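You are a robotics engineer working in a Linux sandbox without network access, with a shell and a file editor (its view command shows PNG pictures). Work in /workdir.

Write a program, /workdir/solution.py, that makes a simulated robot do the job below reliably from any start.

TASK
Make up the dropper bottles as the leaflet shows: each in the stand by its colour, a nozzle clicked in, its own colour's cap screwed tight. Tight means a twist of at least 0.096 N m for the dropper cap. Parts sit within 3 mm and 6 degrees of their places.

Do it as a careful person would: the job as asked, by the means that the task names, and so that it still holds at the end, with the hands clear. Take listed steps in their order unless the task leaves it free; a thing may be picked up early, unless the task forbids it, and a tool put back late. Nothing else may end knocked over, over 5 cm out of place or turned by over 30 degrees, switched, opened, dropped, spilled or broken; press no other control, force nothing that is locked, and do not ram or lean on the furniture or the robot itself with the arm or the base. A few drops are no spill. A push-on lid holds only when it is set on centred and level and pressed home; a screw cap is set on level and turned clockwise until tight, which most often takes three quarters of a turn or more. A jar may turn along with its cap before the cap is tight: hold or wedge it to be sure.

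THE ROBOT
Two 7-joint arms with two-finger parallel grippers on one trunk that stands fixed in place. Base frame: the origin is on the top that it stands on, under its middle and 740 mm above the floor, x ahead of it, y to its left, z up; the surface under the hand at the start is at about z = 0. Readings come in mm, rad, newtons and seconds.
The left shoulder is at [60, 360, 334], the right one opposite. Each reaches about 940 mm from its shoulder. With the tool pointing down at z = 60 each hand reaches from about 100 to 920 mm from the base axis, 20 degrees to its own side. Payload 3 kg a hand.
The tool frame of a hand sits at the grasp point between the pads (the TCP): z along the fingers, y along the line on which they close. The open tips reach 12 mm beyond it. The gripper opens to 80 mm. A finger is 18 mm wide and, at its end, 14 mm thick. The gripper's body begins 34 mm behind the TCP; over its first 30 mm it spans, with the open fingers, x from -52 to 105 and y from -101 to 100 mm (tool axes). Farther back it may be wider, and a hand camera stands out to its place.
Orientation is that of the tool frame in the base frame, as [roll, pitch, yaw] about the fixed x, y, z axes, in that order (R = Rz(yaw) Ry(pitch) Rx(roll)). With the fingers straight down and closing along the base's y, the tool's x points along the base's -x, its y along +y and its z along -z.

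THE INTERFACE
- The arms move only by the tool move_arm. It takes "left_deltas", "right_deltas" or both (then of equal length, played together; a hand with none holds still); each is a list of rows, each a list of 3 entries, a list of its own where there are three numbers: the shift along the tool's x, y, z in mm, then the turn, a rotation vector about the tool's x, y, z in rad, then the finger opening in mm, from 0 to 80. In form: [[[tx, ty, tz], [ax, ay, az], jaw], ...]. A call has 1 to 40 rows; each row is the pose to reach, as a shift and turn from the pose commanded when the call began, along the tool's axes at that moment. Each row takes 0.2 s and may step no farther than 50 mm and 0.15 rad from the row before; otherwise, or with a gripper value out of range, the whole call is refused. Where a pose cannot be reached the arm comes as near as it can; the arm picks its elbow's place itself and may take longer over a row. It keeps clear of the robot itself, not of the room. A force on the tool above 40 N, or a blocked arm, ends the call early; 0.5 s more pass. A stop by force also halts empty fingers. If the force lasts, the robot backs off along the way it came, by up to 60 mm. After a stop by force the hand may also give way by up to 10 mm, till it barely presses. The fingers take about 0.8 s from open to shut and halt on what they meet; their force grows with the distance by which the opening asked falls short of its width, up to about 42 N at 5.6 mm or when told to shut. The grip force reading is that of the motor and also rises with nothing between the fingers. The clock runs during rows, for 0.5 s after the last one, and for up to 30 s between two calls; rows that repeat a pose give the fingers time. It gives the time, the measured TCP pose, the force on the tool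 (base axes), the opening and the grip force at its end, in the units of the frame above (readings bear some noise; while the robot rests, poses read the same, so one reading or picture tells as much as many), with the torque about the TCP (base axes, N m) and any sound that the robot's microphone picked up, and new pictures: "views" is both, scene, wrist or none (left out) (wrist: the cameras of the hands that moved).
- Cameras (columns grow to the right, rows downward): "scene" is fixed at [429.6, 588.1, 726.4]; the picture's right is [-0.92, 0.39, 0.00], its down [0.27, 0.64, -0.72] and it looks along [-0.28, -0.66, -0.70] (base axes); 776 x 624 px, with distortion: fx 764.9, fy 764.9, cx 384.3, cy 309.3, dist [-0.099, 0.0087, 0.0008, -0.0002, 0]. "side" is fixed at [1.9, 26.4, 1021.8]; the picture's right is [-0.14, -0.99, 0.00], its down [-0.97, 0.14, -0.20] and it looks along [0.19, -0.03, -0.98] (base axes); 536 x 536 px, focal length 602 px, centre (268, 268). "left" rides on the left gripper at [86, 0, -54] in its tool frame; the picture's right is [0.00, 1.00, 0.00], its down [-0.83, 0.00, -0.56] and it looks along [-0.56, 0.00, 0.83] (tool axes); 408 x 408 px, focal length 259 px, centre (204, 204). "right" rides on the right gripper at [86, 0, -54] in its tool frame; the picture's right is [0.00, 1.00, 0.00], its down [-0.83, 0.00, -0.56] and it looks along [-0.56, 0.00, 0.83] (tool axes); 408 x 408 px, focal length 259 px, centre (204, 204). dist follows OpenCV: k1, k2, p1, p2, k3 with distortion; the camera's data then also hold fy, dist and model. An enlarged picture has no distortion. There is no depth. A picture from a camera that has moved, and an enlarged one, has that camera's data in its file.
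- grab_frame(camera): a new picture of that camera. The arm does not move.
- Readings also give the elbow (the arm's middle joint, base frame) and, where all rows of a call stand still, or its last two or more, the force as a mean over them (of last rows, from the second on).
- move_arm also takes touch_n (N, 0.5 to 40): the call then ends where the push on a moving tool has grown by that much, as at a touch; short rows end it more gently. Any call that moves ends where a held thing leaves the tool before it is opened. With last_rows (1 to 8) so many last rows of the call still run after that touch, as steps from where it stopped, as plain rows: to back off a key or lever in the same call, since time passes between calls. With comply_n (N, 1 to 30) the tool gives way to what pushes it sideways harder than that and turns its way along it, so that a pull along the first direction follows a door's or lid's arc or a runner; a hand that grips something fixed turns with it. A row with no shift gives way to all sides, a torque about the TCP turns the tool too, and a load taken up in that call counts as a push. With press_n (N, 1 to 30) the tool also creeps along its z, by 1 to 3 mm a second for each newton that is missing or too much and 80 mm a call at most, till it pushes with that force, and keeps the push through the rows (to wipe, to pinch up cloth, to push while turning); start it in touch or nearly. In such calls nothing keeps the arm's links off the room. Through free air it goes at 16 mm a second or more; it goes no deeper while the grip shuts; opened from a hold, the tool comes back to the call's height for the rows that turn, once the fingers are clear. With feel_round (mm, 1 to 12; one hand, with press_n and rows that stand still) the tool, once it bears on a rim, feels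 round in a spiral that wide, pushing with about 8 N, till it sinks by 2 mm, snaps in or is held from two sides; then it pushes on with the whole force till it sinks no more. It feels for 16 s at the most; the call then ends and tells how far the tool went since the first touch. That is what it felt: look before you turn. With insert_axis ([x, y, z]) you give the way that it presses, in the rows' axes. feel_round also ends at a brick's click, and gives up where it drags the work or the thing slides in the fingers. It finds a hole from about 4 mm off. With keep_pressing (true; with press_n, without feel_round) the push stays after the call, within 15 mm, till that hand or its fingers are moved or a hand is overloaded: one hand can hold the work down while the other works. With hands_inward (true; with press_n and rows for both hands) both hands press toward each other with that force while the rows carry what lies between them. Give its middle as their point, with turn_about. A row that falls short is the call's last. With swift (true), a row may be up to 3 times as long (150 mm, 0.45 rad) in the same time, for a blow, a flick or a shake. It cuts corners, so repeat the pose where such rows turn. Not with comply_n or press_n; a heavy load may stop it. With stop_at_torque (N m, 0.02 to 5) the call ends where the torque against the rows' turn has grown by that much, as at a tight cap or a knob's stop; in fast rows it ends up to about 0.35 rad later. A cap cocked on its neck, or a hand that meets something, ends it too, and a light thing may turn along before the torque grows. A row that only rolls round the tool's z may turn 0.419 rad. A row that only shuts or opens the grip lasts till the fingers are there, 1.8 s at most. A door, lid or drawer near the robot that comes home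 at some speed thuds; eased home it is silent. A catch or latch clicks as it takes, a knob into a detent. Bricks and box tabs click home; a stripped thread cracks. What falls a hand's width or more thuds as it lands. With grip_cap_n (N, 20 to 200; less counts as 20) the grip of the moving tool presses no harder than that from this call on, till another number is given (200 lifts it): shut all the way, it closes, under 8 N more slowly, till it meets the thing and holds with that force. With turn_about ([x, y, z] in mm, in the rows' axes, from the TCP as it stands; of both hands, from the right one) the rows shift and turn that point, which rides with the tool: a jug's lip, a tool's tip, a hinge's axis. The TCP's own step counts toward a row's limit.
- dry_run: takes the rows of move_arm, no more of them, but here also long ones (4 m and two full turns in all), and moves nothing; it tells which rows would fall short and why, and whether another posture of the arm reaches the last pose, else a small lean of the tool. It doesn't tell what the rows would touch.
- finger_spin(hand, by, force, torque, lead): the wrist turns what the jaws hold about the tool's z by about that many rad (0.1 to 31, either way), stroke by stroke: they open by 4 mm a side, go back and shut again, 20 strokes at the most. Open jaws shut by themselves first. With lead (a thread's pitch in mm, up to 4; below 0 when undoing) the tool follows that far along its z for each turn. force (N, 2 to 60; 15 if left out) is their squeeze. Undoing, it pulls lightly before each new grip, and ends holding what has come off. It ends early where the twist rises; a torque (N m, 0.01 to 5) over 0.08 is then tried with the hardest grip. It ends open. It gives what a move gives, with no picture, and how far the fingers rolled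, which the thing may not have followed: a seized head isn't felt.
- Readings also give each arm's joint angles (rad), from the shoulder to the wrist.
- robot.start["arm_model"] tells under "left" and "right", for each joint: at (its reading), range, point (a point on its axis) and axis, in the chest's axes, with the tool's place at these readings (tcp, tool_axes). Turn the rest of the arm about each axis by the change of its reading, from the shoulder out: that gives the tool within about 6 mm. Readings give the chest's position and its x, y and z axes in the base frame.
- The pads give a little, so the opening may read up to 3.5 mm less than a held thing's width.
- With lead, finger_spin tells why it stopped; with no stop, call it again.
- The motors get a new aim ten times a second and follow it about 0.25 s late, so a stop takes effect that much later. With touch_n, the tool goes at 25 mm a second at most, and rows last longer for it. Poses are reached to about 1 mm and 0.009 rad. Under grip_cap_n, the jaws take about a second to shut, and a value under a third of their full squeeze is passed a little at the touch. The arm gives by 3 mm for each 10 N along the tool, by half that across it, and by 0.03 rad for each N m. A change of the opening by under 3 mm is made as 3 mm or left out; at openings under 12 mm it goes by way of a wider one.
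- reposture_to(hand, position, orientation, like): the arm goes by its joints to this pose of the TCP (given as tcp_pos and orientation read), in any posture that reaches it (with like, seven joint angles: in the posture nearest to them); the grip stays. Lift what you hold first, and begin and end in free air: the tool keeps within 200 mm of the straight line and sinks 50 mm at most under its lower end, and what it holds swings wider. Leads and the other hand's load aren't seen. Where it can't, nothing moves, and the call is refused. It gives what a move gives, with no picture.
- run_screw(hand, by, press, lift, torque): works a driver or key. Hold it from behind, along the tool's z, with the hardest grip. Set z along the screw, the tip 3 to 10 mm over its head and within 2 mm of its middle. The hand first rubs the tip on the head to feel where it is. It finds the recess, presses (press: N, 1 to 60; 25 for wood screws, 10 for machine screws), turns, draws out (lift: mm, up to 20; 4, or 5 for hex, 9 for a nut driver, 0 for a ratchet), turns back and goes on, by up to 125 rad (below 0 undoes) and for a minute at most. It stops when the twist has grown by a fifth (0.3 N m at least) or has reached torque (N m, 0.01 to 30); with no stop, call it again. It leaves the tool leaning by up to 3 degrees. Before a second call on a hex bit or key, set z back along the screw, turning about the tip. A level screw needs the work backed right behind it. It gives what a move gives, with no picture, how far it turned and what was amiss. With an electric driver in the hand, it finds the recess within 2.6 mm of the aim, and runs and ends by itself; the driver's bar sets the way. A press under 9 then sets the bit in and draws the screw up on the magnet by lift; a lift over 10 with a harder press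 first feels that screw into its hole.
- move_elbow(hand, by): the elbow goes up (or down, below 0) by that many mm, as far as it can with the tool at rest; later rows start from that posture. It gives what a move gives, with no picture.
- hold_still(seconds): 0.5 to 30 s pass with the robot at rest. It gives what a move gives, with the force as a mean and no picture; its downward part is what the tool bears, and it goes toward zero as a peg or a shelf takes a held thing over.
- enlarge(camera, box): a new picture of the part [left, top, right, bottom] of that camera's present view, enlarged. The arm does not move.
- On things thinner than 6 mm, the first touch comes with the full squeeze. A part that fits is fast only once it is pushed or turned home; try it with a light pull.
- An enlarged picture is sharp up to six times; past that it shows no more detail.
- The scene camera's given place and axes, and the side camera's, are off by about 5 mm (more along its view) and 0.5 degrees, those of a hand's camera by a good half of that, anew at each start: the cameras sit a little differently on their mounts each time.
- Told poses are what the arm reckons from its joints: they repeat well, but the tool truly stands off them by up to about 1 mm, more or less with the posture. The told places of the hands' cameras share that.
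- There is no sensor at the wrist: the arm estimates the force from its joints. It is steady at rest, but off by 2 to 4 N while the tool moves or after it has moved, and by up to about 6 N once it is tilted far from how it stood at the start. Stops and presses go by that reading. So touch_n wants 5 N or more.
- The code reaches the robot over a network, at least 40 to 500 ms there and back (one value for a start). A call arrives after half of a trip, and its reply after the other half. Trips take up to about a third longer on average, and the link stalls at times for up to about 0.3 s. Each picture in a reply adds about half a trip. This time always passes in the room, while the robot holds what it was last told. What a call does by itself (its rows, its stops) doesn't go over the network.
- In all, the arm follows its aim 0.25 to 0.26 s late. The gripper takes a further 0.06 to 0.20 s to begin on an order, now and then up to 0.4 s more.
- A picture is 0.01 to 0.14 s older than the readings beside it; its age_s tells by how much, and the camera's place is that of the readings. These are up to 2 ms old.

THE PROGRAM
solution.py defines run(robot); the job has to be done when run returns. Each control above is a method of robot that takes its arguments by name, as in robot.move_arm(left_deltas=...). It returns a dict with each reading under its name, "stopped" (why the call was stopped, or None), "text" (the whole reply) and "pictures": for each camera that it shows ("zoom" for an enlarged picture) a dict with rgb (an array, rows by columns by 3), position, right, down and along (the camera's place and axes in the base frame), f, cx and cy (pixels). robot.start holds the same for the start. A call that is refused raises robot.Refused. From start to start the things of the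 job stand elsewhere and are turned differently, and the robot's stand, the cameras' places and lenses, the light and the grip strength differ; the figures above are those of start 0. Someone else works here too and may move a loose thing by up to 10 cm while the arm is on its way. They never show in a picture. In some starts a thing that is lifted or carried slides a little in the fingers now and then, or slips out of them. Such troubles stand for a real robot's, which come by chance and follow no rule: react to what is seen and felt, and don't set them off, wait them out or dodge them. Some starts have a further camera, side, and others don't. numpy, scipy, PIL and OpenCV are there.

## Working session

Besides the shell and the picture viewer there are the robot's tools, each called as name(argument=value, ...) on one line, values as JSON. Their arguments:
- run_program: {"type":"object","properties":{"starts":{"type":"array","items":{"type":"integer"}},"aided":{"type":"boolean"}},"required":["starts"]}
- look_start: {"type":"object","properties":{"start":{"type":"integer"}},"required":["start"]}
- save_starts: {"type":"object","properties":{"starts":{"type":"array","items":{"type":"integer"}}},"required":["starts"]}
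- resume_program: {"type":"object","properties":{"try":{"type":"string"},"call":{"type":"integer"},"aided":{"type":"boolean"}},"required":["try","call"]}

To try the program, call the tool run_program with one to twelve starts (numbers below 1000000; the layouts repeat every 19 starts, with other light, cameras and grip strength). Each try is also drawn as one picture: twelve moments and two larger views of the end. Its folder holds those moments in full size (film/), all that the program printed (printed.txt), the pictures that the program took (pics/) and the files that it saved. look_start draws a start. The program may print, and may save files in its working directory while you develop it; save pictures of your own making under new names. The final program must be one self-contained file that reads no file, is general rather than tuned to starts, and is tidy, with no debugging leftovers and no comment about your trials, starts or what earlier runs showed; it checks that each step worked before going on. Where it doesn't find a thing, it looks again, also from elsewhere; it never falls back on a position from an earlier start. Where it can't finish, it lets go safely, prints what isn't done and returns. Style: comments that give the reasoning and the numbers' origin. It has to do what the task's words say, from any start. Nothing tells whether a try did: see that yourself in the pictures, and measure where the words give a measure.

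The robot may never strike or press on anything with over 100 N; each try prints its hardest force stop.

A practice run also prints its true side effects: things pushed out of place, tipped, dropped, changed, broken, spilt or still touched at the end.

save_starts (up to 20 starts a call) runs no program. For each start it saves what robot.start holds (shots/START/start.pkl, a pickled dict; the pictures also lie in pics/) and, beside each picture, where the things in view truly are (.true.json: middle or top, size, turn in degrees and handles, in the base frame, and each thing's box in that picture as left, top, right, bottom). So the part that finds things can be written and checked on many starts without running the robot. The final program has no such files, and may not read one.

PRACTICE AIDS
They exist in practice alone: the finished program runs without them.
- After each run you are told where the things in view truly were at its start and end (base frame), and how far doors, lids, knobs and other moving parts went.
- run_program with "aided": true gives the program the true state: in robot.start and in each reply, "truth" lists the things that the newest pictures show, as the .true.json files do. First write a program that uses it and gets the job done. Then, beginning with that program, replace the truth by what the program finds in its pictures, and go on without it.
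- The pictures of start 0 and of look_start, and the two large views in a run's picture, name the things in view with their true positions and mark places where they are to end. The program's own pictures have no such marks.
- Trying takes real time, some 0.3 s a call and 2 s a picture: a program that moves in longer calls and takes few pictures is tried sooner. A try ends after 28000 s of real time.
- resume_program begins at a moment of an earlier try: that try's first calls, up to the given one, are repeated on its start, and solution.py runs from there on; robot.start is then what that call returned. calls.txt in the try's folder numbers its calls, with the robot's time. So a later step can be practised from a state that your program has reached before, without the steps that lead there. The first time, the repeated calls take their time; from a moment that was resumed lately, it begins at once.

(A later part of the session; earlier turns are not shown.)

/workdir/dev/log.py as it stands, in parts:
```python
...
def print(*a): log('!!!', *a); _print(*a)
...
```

View /workdir/runs/057_start75/film.png

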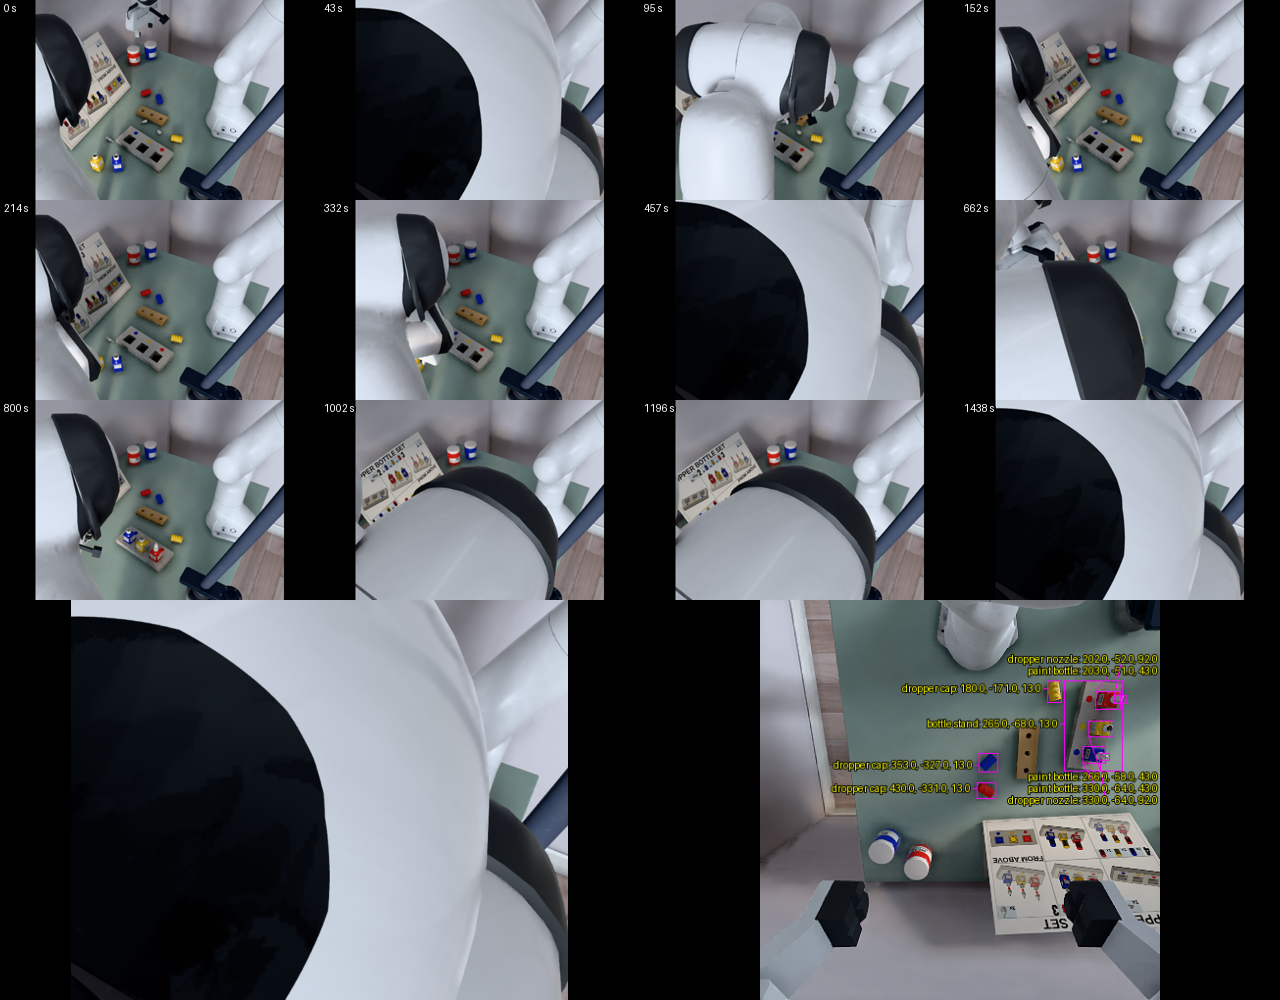

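```bash
cd /workdir && cat rebuild.py && python - <<'E'
rows=[l.split() for l in open('runs/057_start75/calls.txt')]
t=[float(r[1]) for r in rows]; n=[r[3] for r in rows]
code={'move_arm':'m','hold_still':'h','enlarge':'e','reposture_to':'R','grab_frame':'g'}
s=''.join(code[x] for x in n)
for k in range(0,720,90): print(k,round(t[k]),s[k:k+90].replace('geeeeeeeee','P'))
E
ls runs/057_start75/pics | grep png | sed -n '1,400p' | tr '\n' ' ' | sed 's/_zoom.png/z/g; s/.png//g' | cut -c1-1500
```

```text
"""Panoramas of a log-free run, from its pics folder (told camera places, so a few mm off)."""
from t_mock import *
import json,os
def pano(d,n,name,table=None):
    def pic(k,nm):
        j=json.load(open(f'{d}/pics/{k:03d}_{nm}.json')); j['rgb']=cv2.imread(f'{d}/pics/{k:03d}_{nm}.png')[...,::-1].copy(); return j
    whole=pic(n,name); h,w=(s//3 for s in whole['rgb'].shape[:2]); tiles=[]
    for i,(v,u) in enumerate(itertools.product((0,h,2*h),(0,w,2*w))):
        t=pic(n+1+i,'zoom'); a,b=(cv2.resize(im,(12,12),interpolation=cv2.INTER_AREA)+1. for im in (whole['rgb'][v:v+h,u:u+w],t['rgb']))
        tiles.append(dict(t,rgb=np.clip(t['rgb']*np.median(a/b,(0,1))+.5,0,255).astype(np.uint8)))
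    rgb=np.vstack([np.hstack([t['rgb'] for t in tiles[k:k+3]]) for k in (0,3,6)])
    cam=aimed(whole['position'],whole['along'],whole['right']); tool=cam@inverse(MOUNT)
    class A: opening=80.
    A.tool=tool; v=View(dict(tiles[0],rgb=rgb),cam,Arm.fingers(A),table)
    if table is None:
        px=v.project(corners(np.arange(150,400,10),np.arange(-450,451,10),[0])); v.table=np.median(sample(v.channels,px[v.shows(px)]),0)[1:]
    return v
def survey(d,which):
    fs=sorted((int(f.split('_')[0]),f.split('_')[1][:-4]) for f in os.listdir(d+'/pics') if f.endswith(('left.png','right.png')) and not f.startswith('000'))
    tables={nm:pano(d,*[f for f in fs if f[1]==nm][0]).table for nm in ('left','right')}
    return [pano(d,n,nm,tables[nm]) for n,nm in (fs[k] for k in which)]
0 2 mRmRRmhemheemhPRmhPRRmhemheemhPRmhPRRmhemhemhemhemhmhm
90 120 hmhmmhmhmhmhmmhmhRRmhmhmheRmhemhemhemhemhmhmhmhmhmhmhRRmhmmhmheRRRmhmhemhemhemhmhmhmhmmmhe
180 288 eemhmmhmhmheRRmhmhemhemhemhmhmhmhmhmhmmhmhmmmmheeemhmmhmhmheRRmhmhemhemhemhmhmhmhmmmheeemh
270 450 mhmhmhmmhmhmheRRmhemhemhemhemhmhmhmhRRRmhRmhemhemhemhmhmhmhmhmmRRRheemhemhmhmhmhmhmhmhmhmh
360 586 mhmhmmhmheRRmhmhemhemhemhmhmhmhRRmhmRRmhPRmhPRRmhPRmhP
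450 694 RRRmhmhemhemhemhmhmhmhRRRRmhRmhemhemhemhmhmhmhmhmmRRheeRRmhmhmheRRmhmhemhemhemhmhmhmhRheem
540 884 hemhmhmhmhmhmhmhmhmhmhmhmmhmheRRmhPRmhPRRmhPRmhPRRmhge
630 1006 eeeeeeeeRmhPRRmhPRmhPRRmhPRmhPRRmhPR
000_left 000_right 000_scene 000_side 010z 014z 015z 018_left 019z 021z 022z 023z 024z 025z 026z 027z 028z 034_left 035z 036z 037z 038z 039z 040z 041z 042z 044z 050z 054z 055z 059_right 060z 061z 062z 063z 064z 065z 066z 067z 069z 074_right 075z 076z 077z 078z 079z 080z 081z 082z 084z 090z 094z 098z 1001_right 1002z 1003z 1004z 1005z 1006z 1007z 1008z 1009z 1010z 1015_left 1016z 1017z 1018z 1019z 101z 1020z 1021z 1023z 1024z 1025z 1029_left 1030z 1031z 1032z 1033z 1034z 1035z 1036z 1037z 1038z 1043_right 1044z 1045z 1046z 1047z 1048z 1049z 1050z 1051z 1052z 1056_right 1057z 1058z 1059z 1060z 1061z 1062z 1063z 1064z 1065z 139z 144z 147z 151z 154z 182z 191z 195z 198z 213z 214z 215z 226z 234z 237z 241z 266z 267z 268z 279z 286z 290z 293z 307z 308z 309z 326z 331z 335z 338z 341z 359z 362z 365z 383z 384z 387z 417z 424z 427z 430z 449_left 450z 451z 452z 453z 454z 455z 456z 457z 458z 462_left 463z 465z 466z 467z 468z 469z 470z 471z 472z 477_right 478z 479z 480z 481z 482z 483z 484z 485z 486z 490_right 491z 492z 493z 494z 495z 496z 497z 498z 499z 508z 511z 514z 534z 537z 540z 557z 558z 567z 575z 578z 581z 592z 593z 596z 625z 630_left 631z 632z 633z 634z 636z 637z 638z 639z 640z 644_left 645z 646z 647z 648z 649z 650z 651z 652z 653z 658_right 659z 660z 661z 662z 663z 664z 665z 666z 667z 671_right 672z 673z 674z 675z 676z 677z 678z 679z 680z 686_left 687z 688z 689z 690z 691z 692z 693z 694z 695z 699_left 700z 701z 702z 703z 704z 705z 706z 707z 708z 713_right 714z 715z 716z 717z 718z 719z 72
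```

```bash
cd /workdir && cat src/p6_plan.py 2>/dev/null || ls src
```

```text
# ---------------------------------------------------------------- planning

STANDOFF = 90.      # a straight approach along the fingers begins this far back
SKIM = 1.           # the fingertips stay this far over what a part lies on
LIFT = 40.          # enough to clear the stand, the holder and whatever lies beside the part
GUARD = 18.         # the robot's own guard halts hand and fingers about this far from an arm's base
# A part is put in by a grasp from the top along its axis: the TCP's height in the part's frame, and the width there.
# The fingertips end 0.8 mm over the nozzle's flange, and 16 mm over the stand for a bottle. A cap's top edge is kept
# well within the pads, 1.5 mm behind the TCP: near their upper end, 8 mm behind it, the edge can catch on a pad.
TOP_GRASP = {'nozzle': (FLANGE_HEIGHT + TIP + 0.8, 2 * NOZZLE_RADIUS), 'cap': (CAP_HALF - 1.5, 2 * CAP_RADIUS),
             'bottle': (50., 2 * BOTTLE_HALF)}
# A lying nozzle or cap is taken by its lower end, 1 mm under its origin, to leave the top to the other hand:
# how deep the fingers reach beside its axis, the width there, and the slants that keep the hands apart.
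END_GRASP = {'nozzle': (6, 2 * PLUG_RADIUS, (0, -0.27)), 'cap': (12, 2 * CAP_RADIUS, (0, -0.25, -0.45))}
# How far over its seat a part hovers, so that it does not hide the seat, and where it is about to go in.
HOVER = {'bottle': 70., 'nozzle': 35., 'cap': 60.}
ENTRY = {'bottle': 27., 'nozzle': 13., 'cap': 17.}

# use: 'fit' if the part can be put in with this grasp, 'give' if it can be handed over, 'move' if only set down again.
# hold: the tool's pose in the part's frame. Costs have no unit; at 5 or so a thing is only just possible.
Grasp = namedtuple('Grasp', 'use hold width opening cost')
Way = namedtuple('Way', 'cost arm grasp joints')
DIRECT, ANY = ('fit', 'give'), ('fit', 'give', 'move')


def top_hold(kind, roll=0., pitch=0.):
    return shift(z=TOP_GRASP[kind][0]) @ turn(Z * roll) @ turn(Y * (np.pi + pitch))


def rolls(kind):
    return np.linspace(0, 2 * np.pi, 4 if kind == 'bottle' else 24, endpoint=False)


def pinch(part, height, skew, lean, aside=0., over=0.):
    """A hold over that point of a part's axis, with the fingers across the axis but for the skew, and leaning.

    The TCP stays 4 mm short of the axis, and farther if the fingertips would come too near what the part lies on.
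    """
    tool = shift(*carry(part.place, (0, 0, height))) @ turn(Z * (part.azimuth + skew))
    tool = tool @ shift(aside, 0, over) @ turn(Y * (np.pi + lean))
    tips = tool[2, 3] + TIP * tool[2, 2] - FINGER_HALF * abs(tool[2, 0])
    level = max(part.lowest, 0) + (part.lowest > 3)         # a top other than the table's is less well known
    return inverse(part.place) @ tool @ shift(z=min((tips - level - SKIM) / abs(tool[2, 2]), -4))


def direct_grasps(part):
    """The grasps of a resting part that lead on to its seat: use, hold, width and cost."""
    kind, rise = part.kind, np.arcsin(np.clip(part.axis[2], -1, 1))
    if kind == 'bottle':
        # Nothing is pressed or turned, so the hand may slant as far as it clears the table beside an upright bottle:
        # 0.75 rad with the camera below, 1.25 with it above. These two take a lying bottle too.
        for roll, pitch in itertools.product(rolls(kind), np.arange(-3, 6) * 0.25):
            hold = top_hold(kind, roll, pitch)
            cost = 2 * abs(pitch) + 2 * angle_between((part.place @ hold)[:3, 2], -Z)
            yield 'fit', hold, 2 * BOTTLE_HALF, cost
            if pitch >= 1 and rise > 1.4:       # in a tight spot, the nearer half of its sides will do
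                yield 'fit', hold @ shift(z=-15), 2 * BOTTLE_HALF, cost + 4
        # The neck of an upright bottle can be taken from any side, with the fingers just over the shoulder.
        for roll, pitch in itertools.product(np.arange(18) * np.pi / 9, (0, 0.5, 0.8, 1.1, 1.3) if rise > 1.4 else ()):
            yield 'fit', shift(z=26 + 2 * (pitch > 0)) @ top_hold(kind, roll, pitch), 2 * NECK_RADIUS, 4 + 2 * pitch
    elif rise > 1.1:
        for roll in rolls(kind):
            yield 'fit', top_hold(kind, roll), TOP_GRASP[kind][1], 0
    elif rise < -1.1 and kind == 'cap':
        for roll in rolls(kind):
            yield 'give', turn(Y * np.pi) @ top_hold(kind, roll), 2 * CAP_RADIUS, 0
    elif not part.leans:
        depth, width, slants = END_GRASP[kind]
        for slant in slants:
            height = -1 - FINGER_HALF / np.cos(slant) - depth * abs(np.tan(slant))
            yield 'give', pinch(part, height, 0, slant - rise), width, 6 * abs(slant)


def moving_grasps(part):
    """To get a part out of a tight spot, it may be pinched from any side, though best straight across.

    Where the hand cannot get over a lying part, it nips the near end, with the TCP 9 or only 2 mm within it. It can
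    lean more if it stays higher; up to 0.6 radii higher, the pads still reach under the widest place.
    """
    if part.kind == 'bottle' and part.axis[2] > 0.9:
        return
    points = np.vstack([np.linspace(piece[:-48], piece[48:], 12).reshape(-1, 3)[::2] for piece in part.shape.pieces])
    leans = [sign * lean for lean in (0.1, 0.2, 0.3, 0.45, 0.6, 0.8) for sign in (-1, 1)] + [0, 0.9]
    height, radius = (FLANGE_HEIGHT, NOZZLE_RADIUS) if part.kind == 'nozzle' else (part.shape.middle[2], CAP_RADIUS)
    wall = 2 * (BOTTLE_HALF - PAINT_HALF) * (part.kind == 'bottle')
    lying = abs(part.axis[2]) < 0.9
    for skew, lean in itertools.product(np.arange(48) * np.pi / 24, leans):
        # More than 0.27 rad askew, the fingers meet a cap or a bottle at its corners, and a slight nip squeezes it out.
        askew = lying and part.kind != 'nozzle' and abs(np.sin(2 * skew)) > 0.52
        nips = [(9, 0)] if askew else itertools.product((9, 2), (0, 0.6 * radius)) if lying else []
        side = np.copysign(1, lean)
        end = (side * (points - height * Z) @ part.place[:3, :3].T @ heading(part.azimuth + skew)).max()
        spots = [(-5, 0), (0, 0), (5, 0)] + [(side * (end - bite), over) for bite, over in nips if end - bite > 5]
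        for aside, over in spots:
            hold = pinch(part, height, skew, lean, aside, over)
            x, y, z = carry(inverse(hold), points).T
            outside = np.maximum(np.abs(x) - FINGER_HALF, z - TIP)      # of the pads' outline
            held, y = y[outside < -2], y[outside < 1.5]
            if len(held) and np.ptp(held) > 11 and np.ptp(y) < 60:      # anything thinner is a nozzle's cone
                cost = 3 * abs(np.sin(skew)) + abs(np.sin(2 * skew)) + 2 * abs(lean) + (abs(aside) + over) / 8
                yield 'move', hold @ shift(y=y.min() + np.ptp(y) / 2), np.ptp(y) + wall, cost + 3 * askew


def grasps(part, uses):
    """All grasps for these uses, whether or not there is room: with 6 mm of play a side, or with 3 if need be."""
    found = itertools.chain(direct_grasps(part), moving_grasps(part) if 'move' in uses else ())
    return [Grasp(use, hold, width, width + play, cost + extra)
            for use, hold, width, cost in found if use in uses for play, extra in ((12, 0), (6, 1.5))]


def as_set_down(part, grasp):
    """A part that is held by its top is set down upright, any other as it rested."""
    return part.set_upright() if grasp.use == 'fit' else part


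def hand_room(tools, openings, blocks):
    """Room round the fingers, which may skim the table, and round the rest of the hand."""
    fingers, hand = placed(tools, finger_points(openings)), placed(tools, HAND_POINTS)
    rooms = [np.minimum(clearance(points, blocks), clearance(points, BASES) - GUARD) for points in (fingers, hand)]
    return np.where(fingers[..., 2].min(1) > SKIM / 2, rooms[0], -1), np.minimum(rooms[1], hand[..., 2].min(1))


def arm_room(arm, joints, blocks):
    balls, radii = arm.chain.balls(joints)
    return np.minimum(clearance(balls, blocks, radii), (balls[..., 2] - radii).min(1))


def postures(arm, paths, openings, blocks):
    """For short paths of tool poses (path, pose): the joints at the last pose and a cost, infinite if it can't be done.

    The fingers need 1.5 mm, since they go where things were measured closely; hand and arm need 4 mm.
    """
    paths = np.asarray(paths)
    openings = np.broadcast_to(openings, len(paths))
    joints, costs, strain = np.zeros((len(paths), 7)), np.zeros(len(paths)), np.zeros(len(paths))
    for tools in paths.swapaxes(0, 1):
        alive = np.isfinite(costs)
        if alive.any():
            fingers, hand = hand_room(tools[alive], openings[alive], blocks)
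            tight = 6 * (1 - np.minimum(fingers, 6) / 6) + 4 * (1 - np.minimum(hand, 16) / 16)
            costs[alive] = np.where((fingers > 1.5) & (hand > 4), np.maximum(costs[alive], tight), np.inf)
    for step, tools in enumerate(paths.swapaxes(0, 1)):
        alive = np.isfinite(costs)
        if alive.any():
            joints[alive], reached = arm.chain.solve(tools[alive], joints[alive] if step else None)
            spare = np.minimum(joints - arm.chain.low, arm.chain.high - joints).min(1)[alive]
            strain[alive] = np.maximum(strain[alive], 5 * (1 - spare / 0.35))
            costs[alive] += np.where(reached & (spare > 0.08) & (arm_room(arm, joints[alive], blocks) > 4), 0, np.inf)
    return joints, costs + strain


def approach_path(tool):
    return [tool, shift(z=LIFT) @ tool, tool @ shift(z=-20), tool @ shift(z=-50), tool @ shift(z=-STANDOFF)]


def ways_to_take(arm, part, options, blocks):
    """Those of the grasps that the arm has room for, each with its posture at the standoff."""
    if not options:
        return []
    joints, costs = postures(arm, [approach_path(part.place @ grasp.hold) for grasp in options],
                             [grasp.opening for grasp in options], blocks)
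    return [Way(cost + grasp.cost + 0.2 * np.abs(posture - arm.home).max(), arm, grasp, posture)
            for grasp, posture, cost in zip(options, joints, costs) if np.isfinite(cost)]


def way_to_seat(arm, kind, hold, seat, blocks):
    """The best turn of a part about its seat's axis: the cost, the turn and the posture in which it hovers."""
    turns = np.array([turn(Z * roll) for roll in rolls(kind)])
    paths = [[tool, tool @ shift(z=-60), shift(z=ENTRY[kind]) @ tool, shift(z=HOVER[kind]) @ tool]
             for tool in seat @ turns @ hold]
    joints, costs = postures(arm, paths, TOP_GRASP[kind][1] + 14, blocks)
    # A cap is to be turned a long way clockwise. Otherwise the less the last joint moves the better.
    costs += 0.1 * (arm.chain.roll_left(joints)[0] if kind == 'cap' else np.abs(joints[:, 6] - arm.joints[6]))
    return min(zip(costs, turns, joints), key=first)


def free_roll(arm, blocks):
    """How far the open hand can roll back and forth about its z, within the last joint's range and clear of things."""
    spans = []
    for sign, spare in zip((-1, 1), arm.chain.roll_left(arm.joints)):
        angles = np.arange(0, max(spare - 0.3, 0.01), 0.1)
        fingers, hand = hand_room([arm.tool @ turn(Z * sign * angle) for angle in angles], [44] * len(angles), blocks)
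        spans.append(angles[max(np.cumprod((fingers > 1.5) & (hand > 6)).sum() - 1, 0)])
    return spans


def meeting(giver, taker, near, blocks):
    """Where to hand the giver's load over: both postures and the taker's hold.

    The hands lean toward each other by the same angle. Low is best, since a part that slips then does not roll far.
    """
    part, hold = giver.load
    behind = -hold[:3, 2]
    rise = np.pi / 2 - angle_between(behind, Z) / 2
    end_on = behind[2] < -0.9
    side = np.arctan2(*hold[1::-1, 0] if end_on else behind[1::-1])     # this side of the part is turned up
    # Crossed fingers straighten a nozzle both ways; thicker parts leave room only for parallel ones.
    crossings = (np.pi / 2, -np.pi / 2) if part.kind == 'nozzle' or end_on else (0,)
    places = np.array([aimed(spot, heading(taker.side * np.pi / 2 + skew, rise), Z) @ turn(-Z * side)
                       for spot in corners((270, 330, 390), np.arange(-280, 281, 70), (110, 160, 230, 320))
                       for skew in (-0.5, 0, 0.5)])
    tools = places @ hold
    giving, costs = postures(giver, np.stack([tools @ shift(z=-60), tools], 1), giver.opening + 10,
                             blocks + [taker.base])
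    costs += places[:, 2, 3] / 25 + sum(np.linalg.norm(places[:, :2, 3] - spot[:2], axis=1) for spot in near) / 150
    best = np.argsort(costs)[:80]
    options = []
    for grasp in (top_hold(part.kind, side + crossing) for crossing in crossings):
        tools = places[best] @ grasp
        taking, more = postures(taker, np.stack([tools, tools @ shift(z=-STANDOFF)], 1), TOP_GRASP[part.kind][1] + 12,
                                blocks + [giver.base])
        more += tools[:, 0, 0] < -0.5       # a camera that faces the robot has no pale leaflet behind the part
        options += zip(costs[best] + more, giving[best], taking, itertools.repeat(grasp))
    cost, *found = min(options, key=first)
    if not np.isfinite(cost):
        raise Trouble(f'there is no room to hand the {part} over')
    return found


def ways_to_put(arm, part, hold, opening, blocks):
    """Free places for a part as it now rests, roomy and near ones first: its pose there, and the posture over it."""
    spots = corners(np.arange(220, 461, 40), np.arange(-360, 361, 40), [10])
    low, high = (clearance(spots[:, None] + (0, 0, z), blocks, enough=150.) for z in (0, 60))
    costs = np.maximum(70 - low, 0) / 8 + (150 - high) / 20 + np.linalg.norm(spots - part.middle, axis=1) / 150
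    costs += (190 - clearance(spots[:, None], BASES, enough=190.)) / 10     # nearer, the robot's guard may halt the arm
    level = shift(-part.middle[0], -part.middle[1], -part.lowest) @ part.place
    level = shift(z=max(SKIM - placed([level @ hold], finger_points(opening))[..., 2].min(), 0)) @ level
    for spot in spots[low > 45][np.argsort(costs[low > 45])][:20]:
        places = [shift(*spot[:2]) @ turn(Z * angle) @ level for angle in np.arange(8) * np.pi / 4]
        paths = [np.roll(approach_path(place @ hold), -2, 0) for place in places]      # ends over the place
        joints, strain = postures(arm, paths, opening, blocks)
        yield from ((places[k], joints[k]) for k in np.argsort(strain) if strain[k] < 4)


def leg(arm, start, end, upright):
    """Postures and tool poses on the way by the joints, in steps that fit a row. upright: an axis to keep vertical."""
    count = int((np.abs(end - start) / ([0.055] * 4 + [0.13] * 3)).sum()) + 2
    joints = np.linspace(start, end, count)
    tools = arm.chain.forward(joints)[0]
    if upright is not None:
        for tool in tools:
            tool[:3, :3] = turn(np.cross(tool[:3, :3] @ upright, Z))[:3, :3] @ tool[:3, :3]
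    return joints, tools


def route(arm, goal, blocks):
    """The lowest way to a posture that keeps 25 mm of room, or near its ends as much as those have.

    Gives its legs, and whether the load is to be kept upright on them.
    """
    ends = np.array([arm.joints, goal])
    tools = arm.chain.forward(ends)[0]
    load, upright = np.zeros((1, 3)), None
    if arm.load:
        part, hold = arm.load
        load = carry(inverse(hold), np.vstack(part.shape.pieces)[::5])
        if part.kind == 'bottle' and min((tool @ inverse(hold))[2, 2] for tool in tools) > 0.95:
            upright = inverse(hold)[:3, 2]      # an open bottle is carried level
    options = []
    bends = [*itertools.product((0, 0.25, 0.5), (False, True)), (None, False)]
    for back, (arch, cut), height in itertools.product((0, STANDOFF), bends, (0, 130, 180, 250, 340)):
        # At either end the hand may first go back along its fingers, and up to that height.
        outer = tools @ shift(z=-back)
        outer[:, 2, 3] = np.maximum(outer[:, 2, 3], height)
        raised, reached = arm.chain.solve(outer, ends)
        used = reached & (outer[:, 2, 3] > tools[:, 2, 3] + 10)
        if height and not used.any():
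            continue
        # Between them the way swings wide, unless it is cut short. It may arch, with the shoulder leaning back,
        # or lead by the home posture.
        middle = np.where(used[:, None], raised, ends).mean(0)
        if cut:
            chord = arm.chain.forward(middle[None])[0]
            chord[0, :2, 3] = outer[:, :2, 3].mean(0)
            middle = arm.chain.solve(chord, middle)[0][0]
        vias = [arm.home] if arch is None else [middle - arch * np.eye(7)[1]] if arch or cut else []
        stops = [ends[0], *raised[:1][used[:1]], *vias, *raised[1:][used[1:]], goal]
        legs = [leg(arm, start, end, upright) for start, end in zip(stops, stops[1:])]
        joints, poses = (np.concatenate(column) for column in zip(*legs))
        points = placed(poses, np.vstack([finger_points(arm.opening)[0], HAND_POINTS, load]))
        room = np.min([clearance(points, blocks + BASES), points[..., 2].min(1), arm_room(arm, joints, blocks)], 0)
        gone = np.r_[0, np.cumsum(np.linalg.norm(np.diff(points, axis=0), axis=2).max(1))]
        slack = (room - np.minimum(25, np.minimum(room[0] + gone / 8, room[-1] + (gone[-1] - gone) / 8) - 3)).min()
        if slack >= 0:
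            return legs, upright is not None
        if room.min() > min(room[0], room[-1], 8) - 1:
            options.append((slack, legs))
    if not options:
        raise Changed(f'there is no free way for the {arm.name} arm')
    return max(options, key=first)[1], upright is not None
```

```bash
cd /workdir && cat rebuild.py && ls runs/057_start75 runs/057_start75/pics | head -80 && cat runs/057_start75/printed.txt
```

```text
"""Panoramas of a log-free run, from its pics folder (told camera places, so a few mm off)."""
from t_mock import *
import json,os
def pano(d,n,name,table=None):
    def pic(k,nm):
        j=json.load(open(f'{d}/pics/{k:03d}_{nm}.json')); j['rgb']=cv2.imread(f'{d}/pics/{k:03d}_{nm}.png')[...,::-1].copy(); return j
    whole=pic(n,name); h,w=(s//3 for s in whole['rgb'].shape[:2]); tiles=[]
    for i,(v,u) in enumerate(itertools.product((0,h,2*h),(0,w,2*w))):
        t=pic(n+1+i,'zoom'); a,b=(cv2.resize(im,(12,12),interpolation=cv2.INTER_AREA)+1. for im in (whole['rgb'][v:v+h,u:u+w],t['rgb']))
        tiles.append(dict(t,rgb=np.clip(t['rgb']*np.median(a/b,(0,1))+.5,0,255).astype(np.uint8)))
    rgb=np.vstack([np.hstack([t['rgb'] for t in tiles[k:k+3]]) for k in (0,3,6)])
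    cam=aimed(whole['position'],whole['along'],whole['right']); tool=cam@inverse(MOUNT)
    class A: opening=80.
    A.tool=tool; v=View(dict(tiles[0],rgb=rgb),cam,Arm.fingers(A),table)
    if table is None:
        px=v.project(corners(np.arange(150,400,10),np.arange(-450,451,10),[0])); v.table=np.median(sample(v.channels,px[v.shows(px)]),0)[1:]
    return v
def survey(d,which):
    fs=sorted((int(f.split('_')[0]),f.split('_')[1][:-4]) for f in os.listdir(d+'/pics') if f.endswith(('left.png','right.png')) and not f.startswith('000'))
    tables={nm:pano(d,*[f for f in fs if f[1]==nm][0]).table for nm in ('left','right')}
    return [pano(d,n,nm,tables[nm]) for n,nm in (fs[k] for k in which)]
runs/057_start75:
calls.txt
film
film.png
pics
printed.txt
solution.py

runs/057_start75/pics:
000_left.json
000_left.png
000_right.json
000_right.png
000_scene.json
000_scene.png
000_side.json
000_side.png
010_zoom.json
010_zoom.png
014_zoom.json
014_zoom.png
015_zoom.json
015_zoom.png
018_left.json
018_left.png
019_zoom.json
019_zoom.png
021_zoom.json
021_zoom.png
022_zoom.json
022_zoom.png
023_zoom.json
023_zoom.png
024_zoom.json
024_zoom.png
025_zoom.json
025_zoom.png
026_zoom.json
026_zoom.png
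027_zoom.json
027_zoom.png
028_zoom.json
028_zoom.png
034_left.json
034_left.png
035_zoom.json
035_zoom.png
036_zoom.json
036_zoom.png
037_zoom.json
037_zoom.png
038_zoom.json
038_zoom.png
039_zoom.json
039_zoom.png
040_zoom.json
040_zoom.png
041_zoom.json
041_zoom.png
042_zoom.json
042_zoom.png
044_zoom.json
044_zoom.png
050_zoom.json
050_zoom.png
054_zoom.json
054_zoom.png
055_zoom.json
055_zoom.png
059_right.json
059_right.png
060_zoom.json
060_zoom.png
061_zoom.json
061_zoom.png
062_zoom.json
062_zoom.png
063_zoom.json
063_zoom.png
064_zoom.json
the nozzle slipped out of the right hand; looking again
the nozzle has slid in the left hand; planning anew
there is no way to take the nozzle; looking again
there is no way to take the nozzle; looking again
there is no way to take the nozzle; looking again
there is no way to take the nozzle; looking again
there is no way to take the nozzle; looking again
there is no way to take the nozzle; looking again
there is no way to take the nozzle; looking again
there is no way to take the nozzle; looking again
there is no way to take the nozzle; looking again
Not done: red cap, yellow nozzle, yellow cap, blue cap
```

```bash
cd /workdir && ls src && cat src/p5*.py && ls runs/057_start75/pics | grep -E "(left|right|scene|side).png" | tr '\n' ' '
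```

```text
p0_head.py
p1_geom.py
p2_shapes.py
p3_vision.py
p4_arm.py
p5_find.py
p6_plan.py
p7_job.py
# ---------------------------------------------------------------- finding things on the table

CELL = 3.       # side of a cell in the plan of the table
MATCH = 0.55    # the least score of a part: true ones reach 0.6 to 0.95, chance likenesses seldom 0.5
PLAN = np.stack(np.meshgrid(np.arange(0, 760, CELL), np.arange(-660, 661, CELL), [0.], indexing='ij'), -1)[:, :, 0]


def plans(views, colour, height):
    """Each view's likeness map laid on the plan at that height; masked where the view does not show it."""
    layers = []
    for view in views:
        pixels = view.project(PLAN + (0, 0, height))
        layers.append(np.ma.array(sample(cv2.blur(view.likeness(colour), (5, 5)), pixels), mask=~view.shows(pixels)))
    return np.ma.stack(layers)


def oblong(plan, half, angles):
    """Where an oblong with these half sides stands out most from a rim round it: the contrast, and its pose."""
    reach = int(np.hypot(*half) / CELL) + 8
    cells = CELL * corners(*[np.arange(-reach, reach + 1)] * 2, [0]).reshape(2 * reach + 1, -1, 3)
    best = -1, None
    for angle in angles:
        distance = Block(turn(Z * angle), (*half, 1000)).distance(cells)
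        inner, rim = (distance < -2) & (distance > -16), (distance > 3) & (distance < 15)
        scores = cv2.filter2D(plan.astype(np.float32), -1, inner / inner.sum() - rim / rim.sum())
        if scores.max() > best[0]:
            best = scores.max(), shift(*PLAN.reshape(-1, 3)[scores.argmax()]) @ turn(Z * angle)
    return best


def covered(blocks, margin):
    """The cells of the plan that lie under these blocks or within the margin of them."""
    cells = np.zeros(PLAN.shape[:2], bool)
    for block in blocks:
        cells |= block.distance(PLAN + (0, 0, block.place[2, 3])) < margin
    return cells


def peaks(plan, free, count):
    """The plan's clearest spots of a part's size among the free cells. Stripes of 57 mm or more are none."""
    plan = cv2.GaussianBlur(plan.astype(np.float32), (0, 0), 4 / CELL)
    plan = plan - np.maximum(*(cv2.morphologyEx(plan, cv2.MORPH_OPEN, np.ones(line)) for line in ((1, 25), (25, 1))))
    tops = (plan == cv2.dilate(plan, np.ones((9, 9)))) & (plan > 0.12) & free
    return PLAN[tops][np.argsort(-plan[tops])[:count]]


class Clutter:
    """Whatever else is not bare table, as columns as high as the storage box (159 mm); used like a block."""
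    HEIGHT = 165.

    def __init__(self, views, known, edge):
        """known: the cells of things that are accounted for. edge: the x beyond which only the wall counts.

        Patches under 57 mm wide are left out: they are parts.
        """
        lid = plans(views, 'blue', self.HEIGHT - 15).min(0)
        unseen = np.ma.getmaskarray(lid) & (PLAN[..., 0] > 400)
        cells = ((plans(views, 'any', 0).min(0).filled(1) > 0.4) & ~known | unseen).astype(np.uint8)
        cells = cv2.morphologyEx(cells, cv2.MORPH_OPEN, cv2.getStructuringElement(cv2.MORPH_ELLIPSE, (19, 19)))
        # The table shows through the box's walls, so the box counts by the outline of its lid, glare and all.
        lid = cv2.dilate((lid.filled(0) > 0.2).astype(np.uint8), np.ones((5, 5)))
        for patch in cv2.findContours(lid, cv2.RETR_EXTERNAL, cv2.CHAIN_APPROX_SIMPLE)[0]:
            if cv2.contourArea(cv2.convexHull(patch)) > (80 / CELL) ** 2:
                cv2.fillConvexPoly(cells, cv2.convexHull(patch), 1)
        cells[PLAN[..., 0] > edge] = 0
        self.distances = CELL * cv2.distanceTransform(1 - cells, cv2.DIST_L2, 5)

    def distance(self, points):
        cells = np.round((points[..., :2] - PLAN[0, 0, :2]) / CELL).astype(int).clip(0, np.array(PLAN.shape[:2]) - 1)
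        return np.hypot(self.distances[cells[..., 0], cells[..., 1]], np.maximum(points[..., 2] - self.HEIGHT, 0))


def find_leaflet(views):
    """The leaflet, from the strip of table that it hides. It faces the robot; the blue lid is no part of it."""
    plan = (plans(views, 'any', 0) - plans(views, 'blue', 0)).min(0).filled(0) * (np.abs(PLAN[..., 1]) < 540)
    contrast, place = oblong(plan, (100, LEAFLET_HALF), np.radians(np.arange(-24, 25, 1.5)))
    if contrast < 0.3:
        raise Trouble('the leaflet is not to be seen')
    place, _ = fit(views, LEAFLET, place @ shift(-100), reach=12)
    return Thing('leaflet', fit(views, LEAFLET, place, reach=4)[0])


def tints(views, points):
    """For each colour, how much of it the views show at these points."""
    shown = [(view, view.project(points)[view.shows(view.project(points))]) for view in views]
    return np.array([np.concatenate([[0]] + [sample(view.likeness(colour), pixels) for view, pixels in shown
                                             if len(pixels)]).mean() for colour in COLOURS])


def find_stand(views, free, known=None):
    """The stand, and the colours of its dots along its x. Its oblong fits two ways round; the dots tell which."""
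    plan = (plans(views, 'any', STAND_HEIGHT) - plans(views, 'wood', STAND_HEIGHT)).min(0).filled(0) * free
    contrast, place = oblong(plan, STAND_HALF, np.radians(np.arange(0, 180, 3)))
    ways = []
    for way in (place, place @ turn(Z * np.pi)):
        way, _ = fit(views, STAND, way, reach=6)
        dots = np.array([tints(views, carry(way, ring(4, STAND_HEIGHT) + (k * PITCH, DOT_Y, 0))) for k in (-1, 0, 1)])
        ways += [(dots[range(3), [COLOURS.index(colour) for colour in order]].min(), order, way)
                 for order in ([known] if known else itertools.permutations(COLOURS))]
    tint, order, place = max(ways, key=first)
    if contrast < 0.4 or tint < 0.15:
        raise Trouble('the stand with its three dots is not to be seen')
    return Thing('stand', fit(views, STAND, place)[0]), order


def find_holder(views, free):
    contrast, place = oblong(plans(views, 'wood', HOLDER_HEIGHT).mean(0).filled(0) * free, HOLDER_HALF,
                             np.radians(np.arange(0, 180, 4)))
    return Thing('holder', fit(views, HOLDER, place, reach=5)[0]) if contrast > 0.4 else None


def attitudes(kind, spot, things, fallen):
    """The ways in which a part may rest near a spot: lists of poses, each with whether it leans.

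    Small parts may lean on the stand or the holder; one that has fallen may lean on anything.
    """
    around, up = np.arange(24) * np.pi / 12, np.pi / 2
    gaps = [(thing.blocks()[0].distance(np.r_[spot[:2], 8]), thing) for thing in things if thing.kind not in STEPS]
    levels = [round(2 * thing.middle[2]) for gap, thing in gaps if gap < 0] + [0] * all(gap > -12 for gap, _ in gaps)
    ways = []
    for level in levels:
        turns = {'bottle': ((around[:6], up), (around, 0)), 'cap': ((around[:12], 0), ([0], up)),
                 'nozzle': ((around, NOZZLE_RISE), ([0], up))}[kind]
        ways += [([resting(kind, spot, level, azimuth, rise) for azimuth in azimuths], False)
                 for azimuths, rise in turns]
    if kind == 'nozzle' and HOLDER_HEIGHT in levels:
        ways[1] = [resting(kind, spot, HOLDER_HEIGHT - PLUG_LENGTH, 0, up)], False      # its plug in a hole
    if kind == 'bottle' and STAND_HEIGHT in levels:
        ways.append(([resting(kind, spot, POCKET_FLOOR, azimuth, up) for azimuth in around[:6]], False))
    if fallen or any(-12 < gap < SHAPES[kind].radius for gap, _ in gaps):
        rises = (-0.5, -0.2, 0.2, 0.5, 1.1) if kind == 'bottle' else (-0.7, 0.2, 0.6)
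        ways += [([resting(kind, spot, level, azimuth, rise) for azimuth in around], True)
                 for rise in rises for level in (levels if fallen else [0])]
    return ways


def spread_of(thing):
    """How far a resting part may be off its guessed pose: x, y, z and the turns about them."""
    if thing.leans:
        return 30, 30, 5, 0.4, 0.4, 1
    return 30, 30, 0.3, 0.005, 0.005, float(thing.kind == 'bottle' or abs(thing.axis[2]) < 0.9)


def matches(view, thing, places, radius):
    """A part's best matches in the view, by area. A bottle's labels and neck are white, as may be what is behind."""
    maps = [view.likeness(thing.colour or ('bright' if thing.middle[2] > STAND_HEIGHT else 'white'))]
    if thing.kind == 'bottle':
        maps.append(np.maximum(maps[0], view.likeness('white')))
    return max((sweep(view, likeness, thing.shape, places, radius) for likeness in maps), key=lambda found: found[0][0])


def seen_in(views, thing, blocks):
    """The views that show most of a part, those that look most steeply on it first."""
    points = thing.points[::13]
    good = [view for view in views if (view.shows(view.project(points)) & ~view.hidden(points, blocks)).mean() > 0.7]
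    return sorted(good, key=lambda view: -unit(view.eye - thing.middle)[2])


def score(views, thing, blocks):
    """From 0 to 1, the mean of how well a part's area and its outline match the views."""
    area = np.mean([matches(view, thing, [thing.place], 0)[0][0] for view in views])
    return (area + support(views, thing.shape, thing.place, blocks)) / 2


def refit(views, thing, blocks):
    """A resting part fitted anew. One that was taken to lean, but has the slant of one that lies, is laid flat.

    One view tells height poorly, and there is nothing lower than the holder, 16 mm, on which it could lie.
    """
    place, _ = fit(views, thing.shape, thing.place, spread_of(thing), 4, blocks)
    thing = Thing(thing.kind, place, thing.colour, thing.leans)
    flat = thing.laid_flat()
    if thing.leans and angle_between(flat.axis, thing.axis) < 0.12 and abs(flat.middle[2] - thing.middle[2]) < 12:
        return refit(views, flat, blocks)
    return thing


def identify(views, kind, colour, spot, things, radius=14, fallen=False):
    """The best score of such a part near the spot, and the part. Leaning is rare, so it has to match better."""
    blocks = blocks_of(things)
    best = 0, None
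    for places, leans in attitudes(kind, spot, things, fallen):
        if leans and best[0] > 0.8:
            break
        guess = Thing(kind, places[0], colour, leans)
        shown = seen_in(views, guess, blocks if not leans else ())[:3]
        for match, place in matches(shown[0], guess, places, radius)[:2] if shown else ():
            if match > 0.3:
                thing = refit(shown, Thing(kind, place, colour, leans), blocks)
                upright = thing.axis[2] > 0.99      # only so can it be within another thing: in a hole or a pocket
                if upright or clearance(thing.points[None], blocks)[0] > -3:
                    best = max(best, (score(shown, thing, blocks) - 0.04 * thing.leans, thing), key=first)
    return best


def right_way_round(views, cap):
    """A cap's pose with its z toward the closed end: inside its rim the open end is darker by a fifth or more."""
    votes = 0
    for view, end in itertools.product(views, (-1, 1)):
        rim, bore = (view.project(carry(cap.place, ring(radius, end * CAP_HALF))) for radius in (11, 4))
        facing = end * cap.axis @ unit(view.eye - cap.middle - end * CAP_HALF * cap.axis)
        if facing > 0.15 and view.shows(rim).all():
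            rim, bore = (np.log(np.median(sample(view.rgb, pixels).max(1)) + 8.) for pixels in (rim, bore))
            votes -= end * facing ** 2 * np.clip(rim - bore - 0.2, -0.2, 0.2)
    return cap.place @ turn(Y * np.pi) if votes < 0 else cap.place


def find_parts(views, free, things, wanted, level=0, fallen=False):
    """The loose parts on a level: for each (kind, colour) in wanted the best match that overlaps no other part."""
    found, known = [], [thing for thing in things if thing.kind in STEPS]
    solid = plans(views, 'any', level + 14).min(0).filled(0)
    for colour in COLOURS:
        for spot in peaks(solid * plans(views, colour, level + 14).mean(0).filled(0), free, 4):
            found += [identify(views, kind, colour, spot, things, fallen=fallen) for kind in ('bottle', 'cap')
                      if (kind, colour) in wanted]
    if ('nozzle', None) in wanted:
        layers = [plans(views, 'bright' if level else 'white', level + height) for height in (8, 22)]
        white = np.max([layer.mean(0).filled(0) for layer in layers], 0)
        free = free & ~covered(blocks_of(known + [thing for match, thing in found if match > MATCH]), 4)
        found += [identify(views, 'nozzle', None, spot, things, fallen=fallen) for spot in peaks(white, free, 12)]
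    parts, wanted = [], list(wanted)
    for match, thing in sorted(found, key=first, reverse=True):
        if (match > MATCH and (thing.kind, thing.colour) in wanted
                and all(block.distance(thing.middle) > 3 for block in blocks_of(known + parts))):
            wanted.remove((thing.kind, thing.colour))
            if thing.kind == 'cap':
                thing.place = right_way_round(views, thing)
            parts.append(thing)
    return parts


# Height of each part's origin over the table when it is in place. A tight cap's rim is 12.8 mm under the mouth.
MOUTH = POCKET_FLOOR + BOTTLE_HEIGHT
SEAT_HEIGHT = {'bottle': POCKET_FLOOR, 'nozzle': MOUTH, 'cap': MOUTH - 12.8 + CAP_HALF}
# The robot's mast, which leans back; the bracket that juts out under it; the feet of the mast and of both arms.
MAST, BRACKET = post(shift(z=100) @ turn(-0.15 * Y), 24, 0, 1000), Block(shift(-20, 0, 86), (96, 31, 19))
FEET = [post(shift(), 54, 0, 75)] + [Block(shift(20, y), (85, 98, 25), 30) for y in (360, -360)]


class Table:
    """What is where, and how many of the steps each colour has had."""

    def __init__(self):
        self.leaflet = self.clutter = self.stand = self.holder = self.dots = self.free = None
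        self.parts, self.bumps = [], []
        self.stage = dict.fromkeys(COLOURS, 0)

    @property
    def fixtures(self):
        return [thing for thing in (self.stand, self.holder) if thing]

    def seat(self, kind, colour):
        return self.stand.place @ shift((self.dots.index(colour) - 1) * PITCH, POCKET_Y, SEAT_HEIGHT[kind])

    def things(self, *but):
        """All things on the table, but for these and for those in the pockets of these colours."""
        fitted = [Thing(kind, self.seat(kind, colour), colour) for colour in COLOURS if colour not in but
                  for kind in STEPS[:self.stage[colour]]]
        return [thing for thing in self.fixtures + fitted + self.parts if thing not in but]

    def blocks(self, *but):
        """All that a hand must miss, with the wall.

        The leaflet stands 205 mm or more from the table's far edge, and the wall 25 mm behind that; 5 mm are spare.
        Until the leaflet is found, the wall counts from as near as it can be.
        """
        seen = [self.clutter] + blocks_of([self.leaflet] + self.things(*but)) if self.leaflet else []
        wall = self.leaflet.place[0, 3] + 225 if self.leaflet else 620
        return [MAST, BRACKET] + FEET + self.bumps + seen + [Block(shift(wall + 500), (500, 2000, 2000))]

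    def filled(self, kind):
        """The table as it will be when all parts of that kind are in place, without the loose parts."""
        table = copy.copy(self)
        table.parts, table.stage = [], {colour: max(done, STEPS.index(kind) + 1) for colour, done in self.stage.items()}
        return table

    def takers(self, part):
        """The colours that still need this part."""
        return [colour for colour in COLOURS if part.colour in (colour, None) and part.kind in self.due(colour)]

    def due(self, colour):
        """The steps that this colour has not had yet."""
        return STEPS[self.stage[colour]:]

    def wanted(self):
        return [(kind, None if kind == 'nozzle' else colour) for colour in COLOURS for kind in self.due(colour)]

    def missing(self):
        """The parts that are still needed, but have not been found."""
        return list(Counter(self.wanted()) - Counter((part.kind, part.colour) for part in self.parts))

    def read(self, views):
        """Take everything anew from views of the whole table."""
        leaflet = find_leaflet(views)
        behind = covered([Block(leaflet.place @ shift(200), (200, LEAFLET_HALF, 1))], 8)
        robot = covered(FEET + BASES, 4)
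        free = ~behind & ~robot & (PLAN[..., 0] < leaflet.place[0, 3] + 200)
        self.stand, self.dots = find_stand(views, free, self.dots)
        self.holder = find_holder(views, free)
        known = behind | robot | covered([BRACKET], 4) | covered(blocks_of(self.fixtures), 8)
        self.leaflet, self.clutter = leaflet, Clutter(views, known, leaflet.place[0, 3] + 180)
        self.free = free & (self.clutter.distances > 9) & ~covered(self.stand.blocks(), 2)
        before, self.parts = self.parts, []
        self.parts = find_parts(views, self.free, self.things(), self.wanted())
        for k, part in enumerate(self.parts):   # what has not moved keeps its pose, which may come from a closer look
            for old in before:
                along = part.axis @ old.axis
                if (str(old) == str(part) and np.linalg.norm(old.middle - part.middle) < 2.5
                        and (abs(along) if part.kind == 'cap' else along) > 0.99):
                    self.parts[k] = old

    def search(self, views):
        """Look for missing parts where they may have fallen: on the stand, or leaning on other things."""
        for level, free in ((STAND_HEIGHT, covered(self.stand.blocks(), 2)), (0, self.free)):
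            self.parts += find_parts(views, free, self.things(), self.missing(), level, True)
000_left.png 000_right.png 000_scene.png 000_side.png 018_left.png 034_left.png 059_right.png 074_right.png 1001_right.png 1015_left.png 1029_left.png 1043_right.png 1056_right.png 449_left.png 462_left.png 477_right.png 490_right.png 630_left.png 644_left.png 658_right.png 671_right.png 686_left.png 699_left.png 713_right.png 726_right.png 741_left.png 754_left.png 768_right.png 781_right.png 796_left.png 809_left.png 823_right.png 836_right.png 851_left.png 864_left.png 878_right.png 891_right.png 906_left.png 919_left.png 933_right.png 946_right.png 961_left.png 974_left.png 988_right.png 
```

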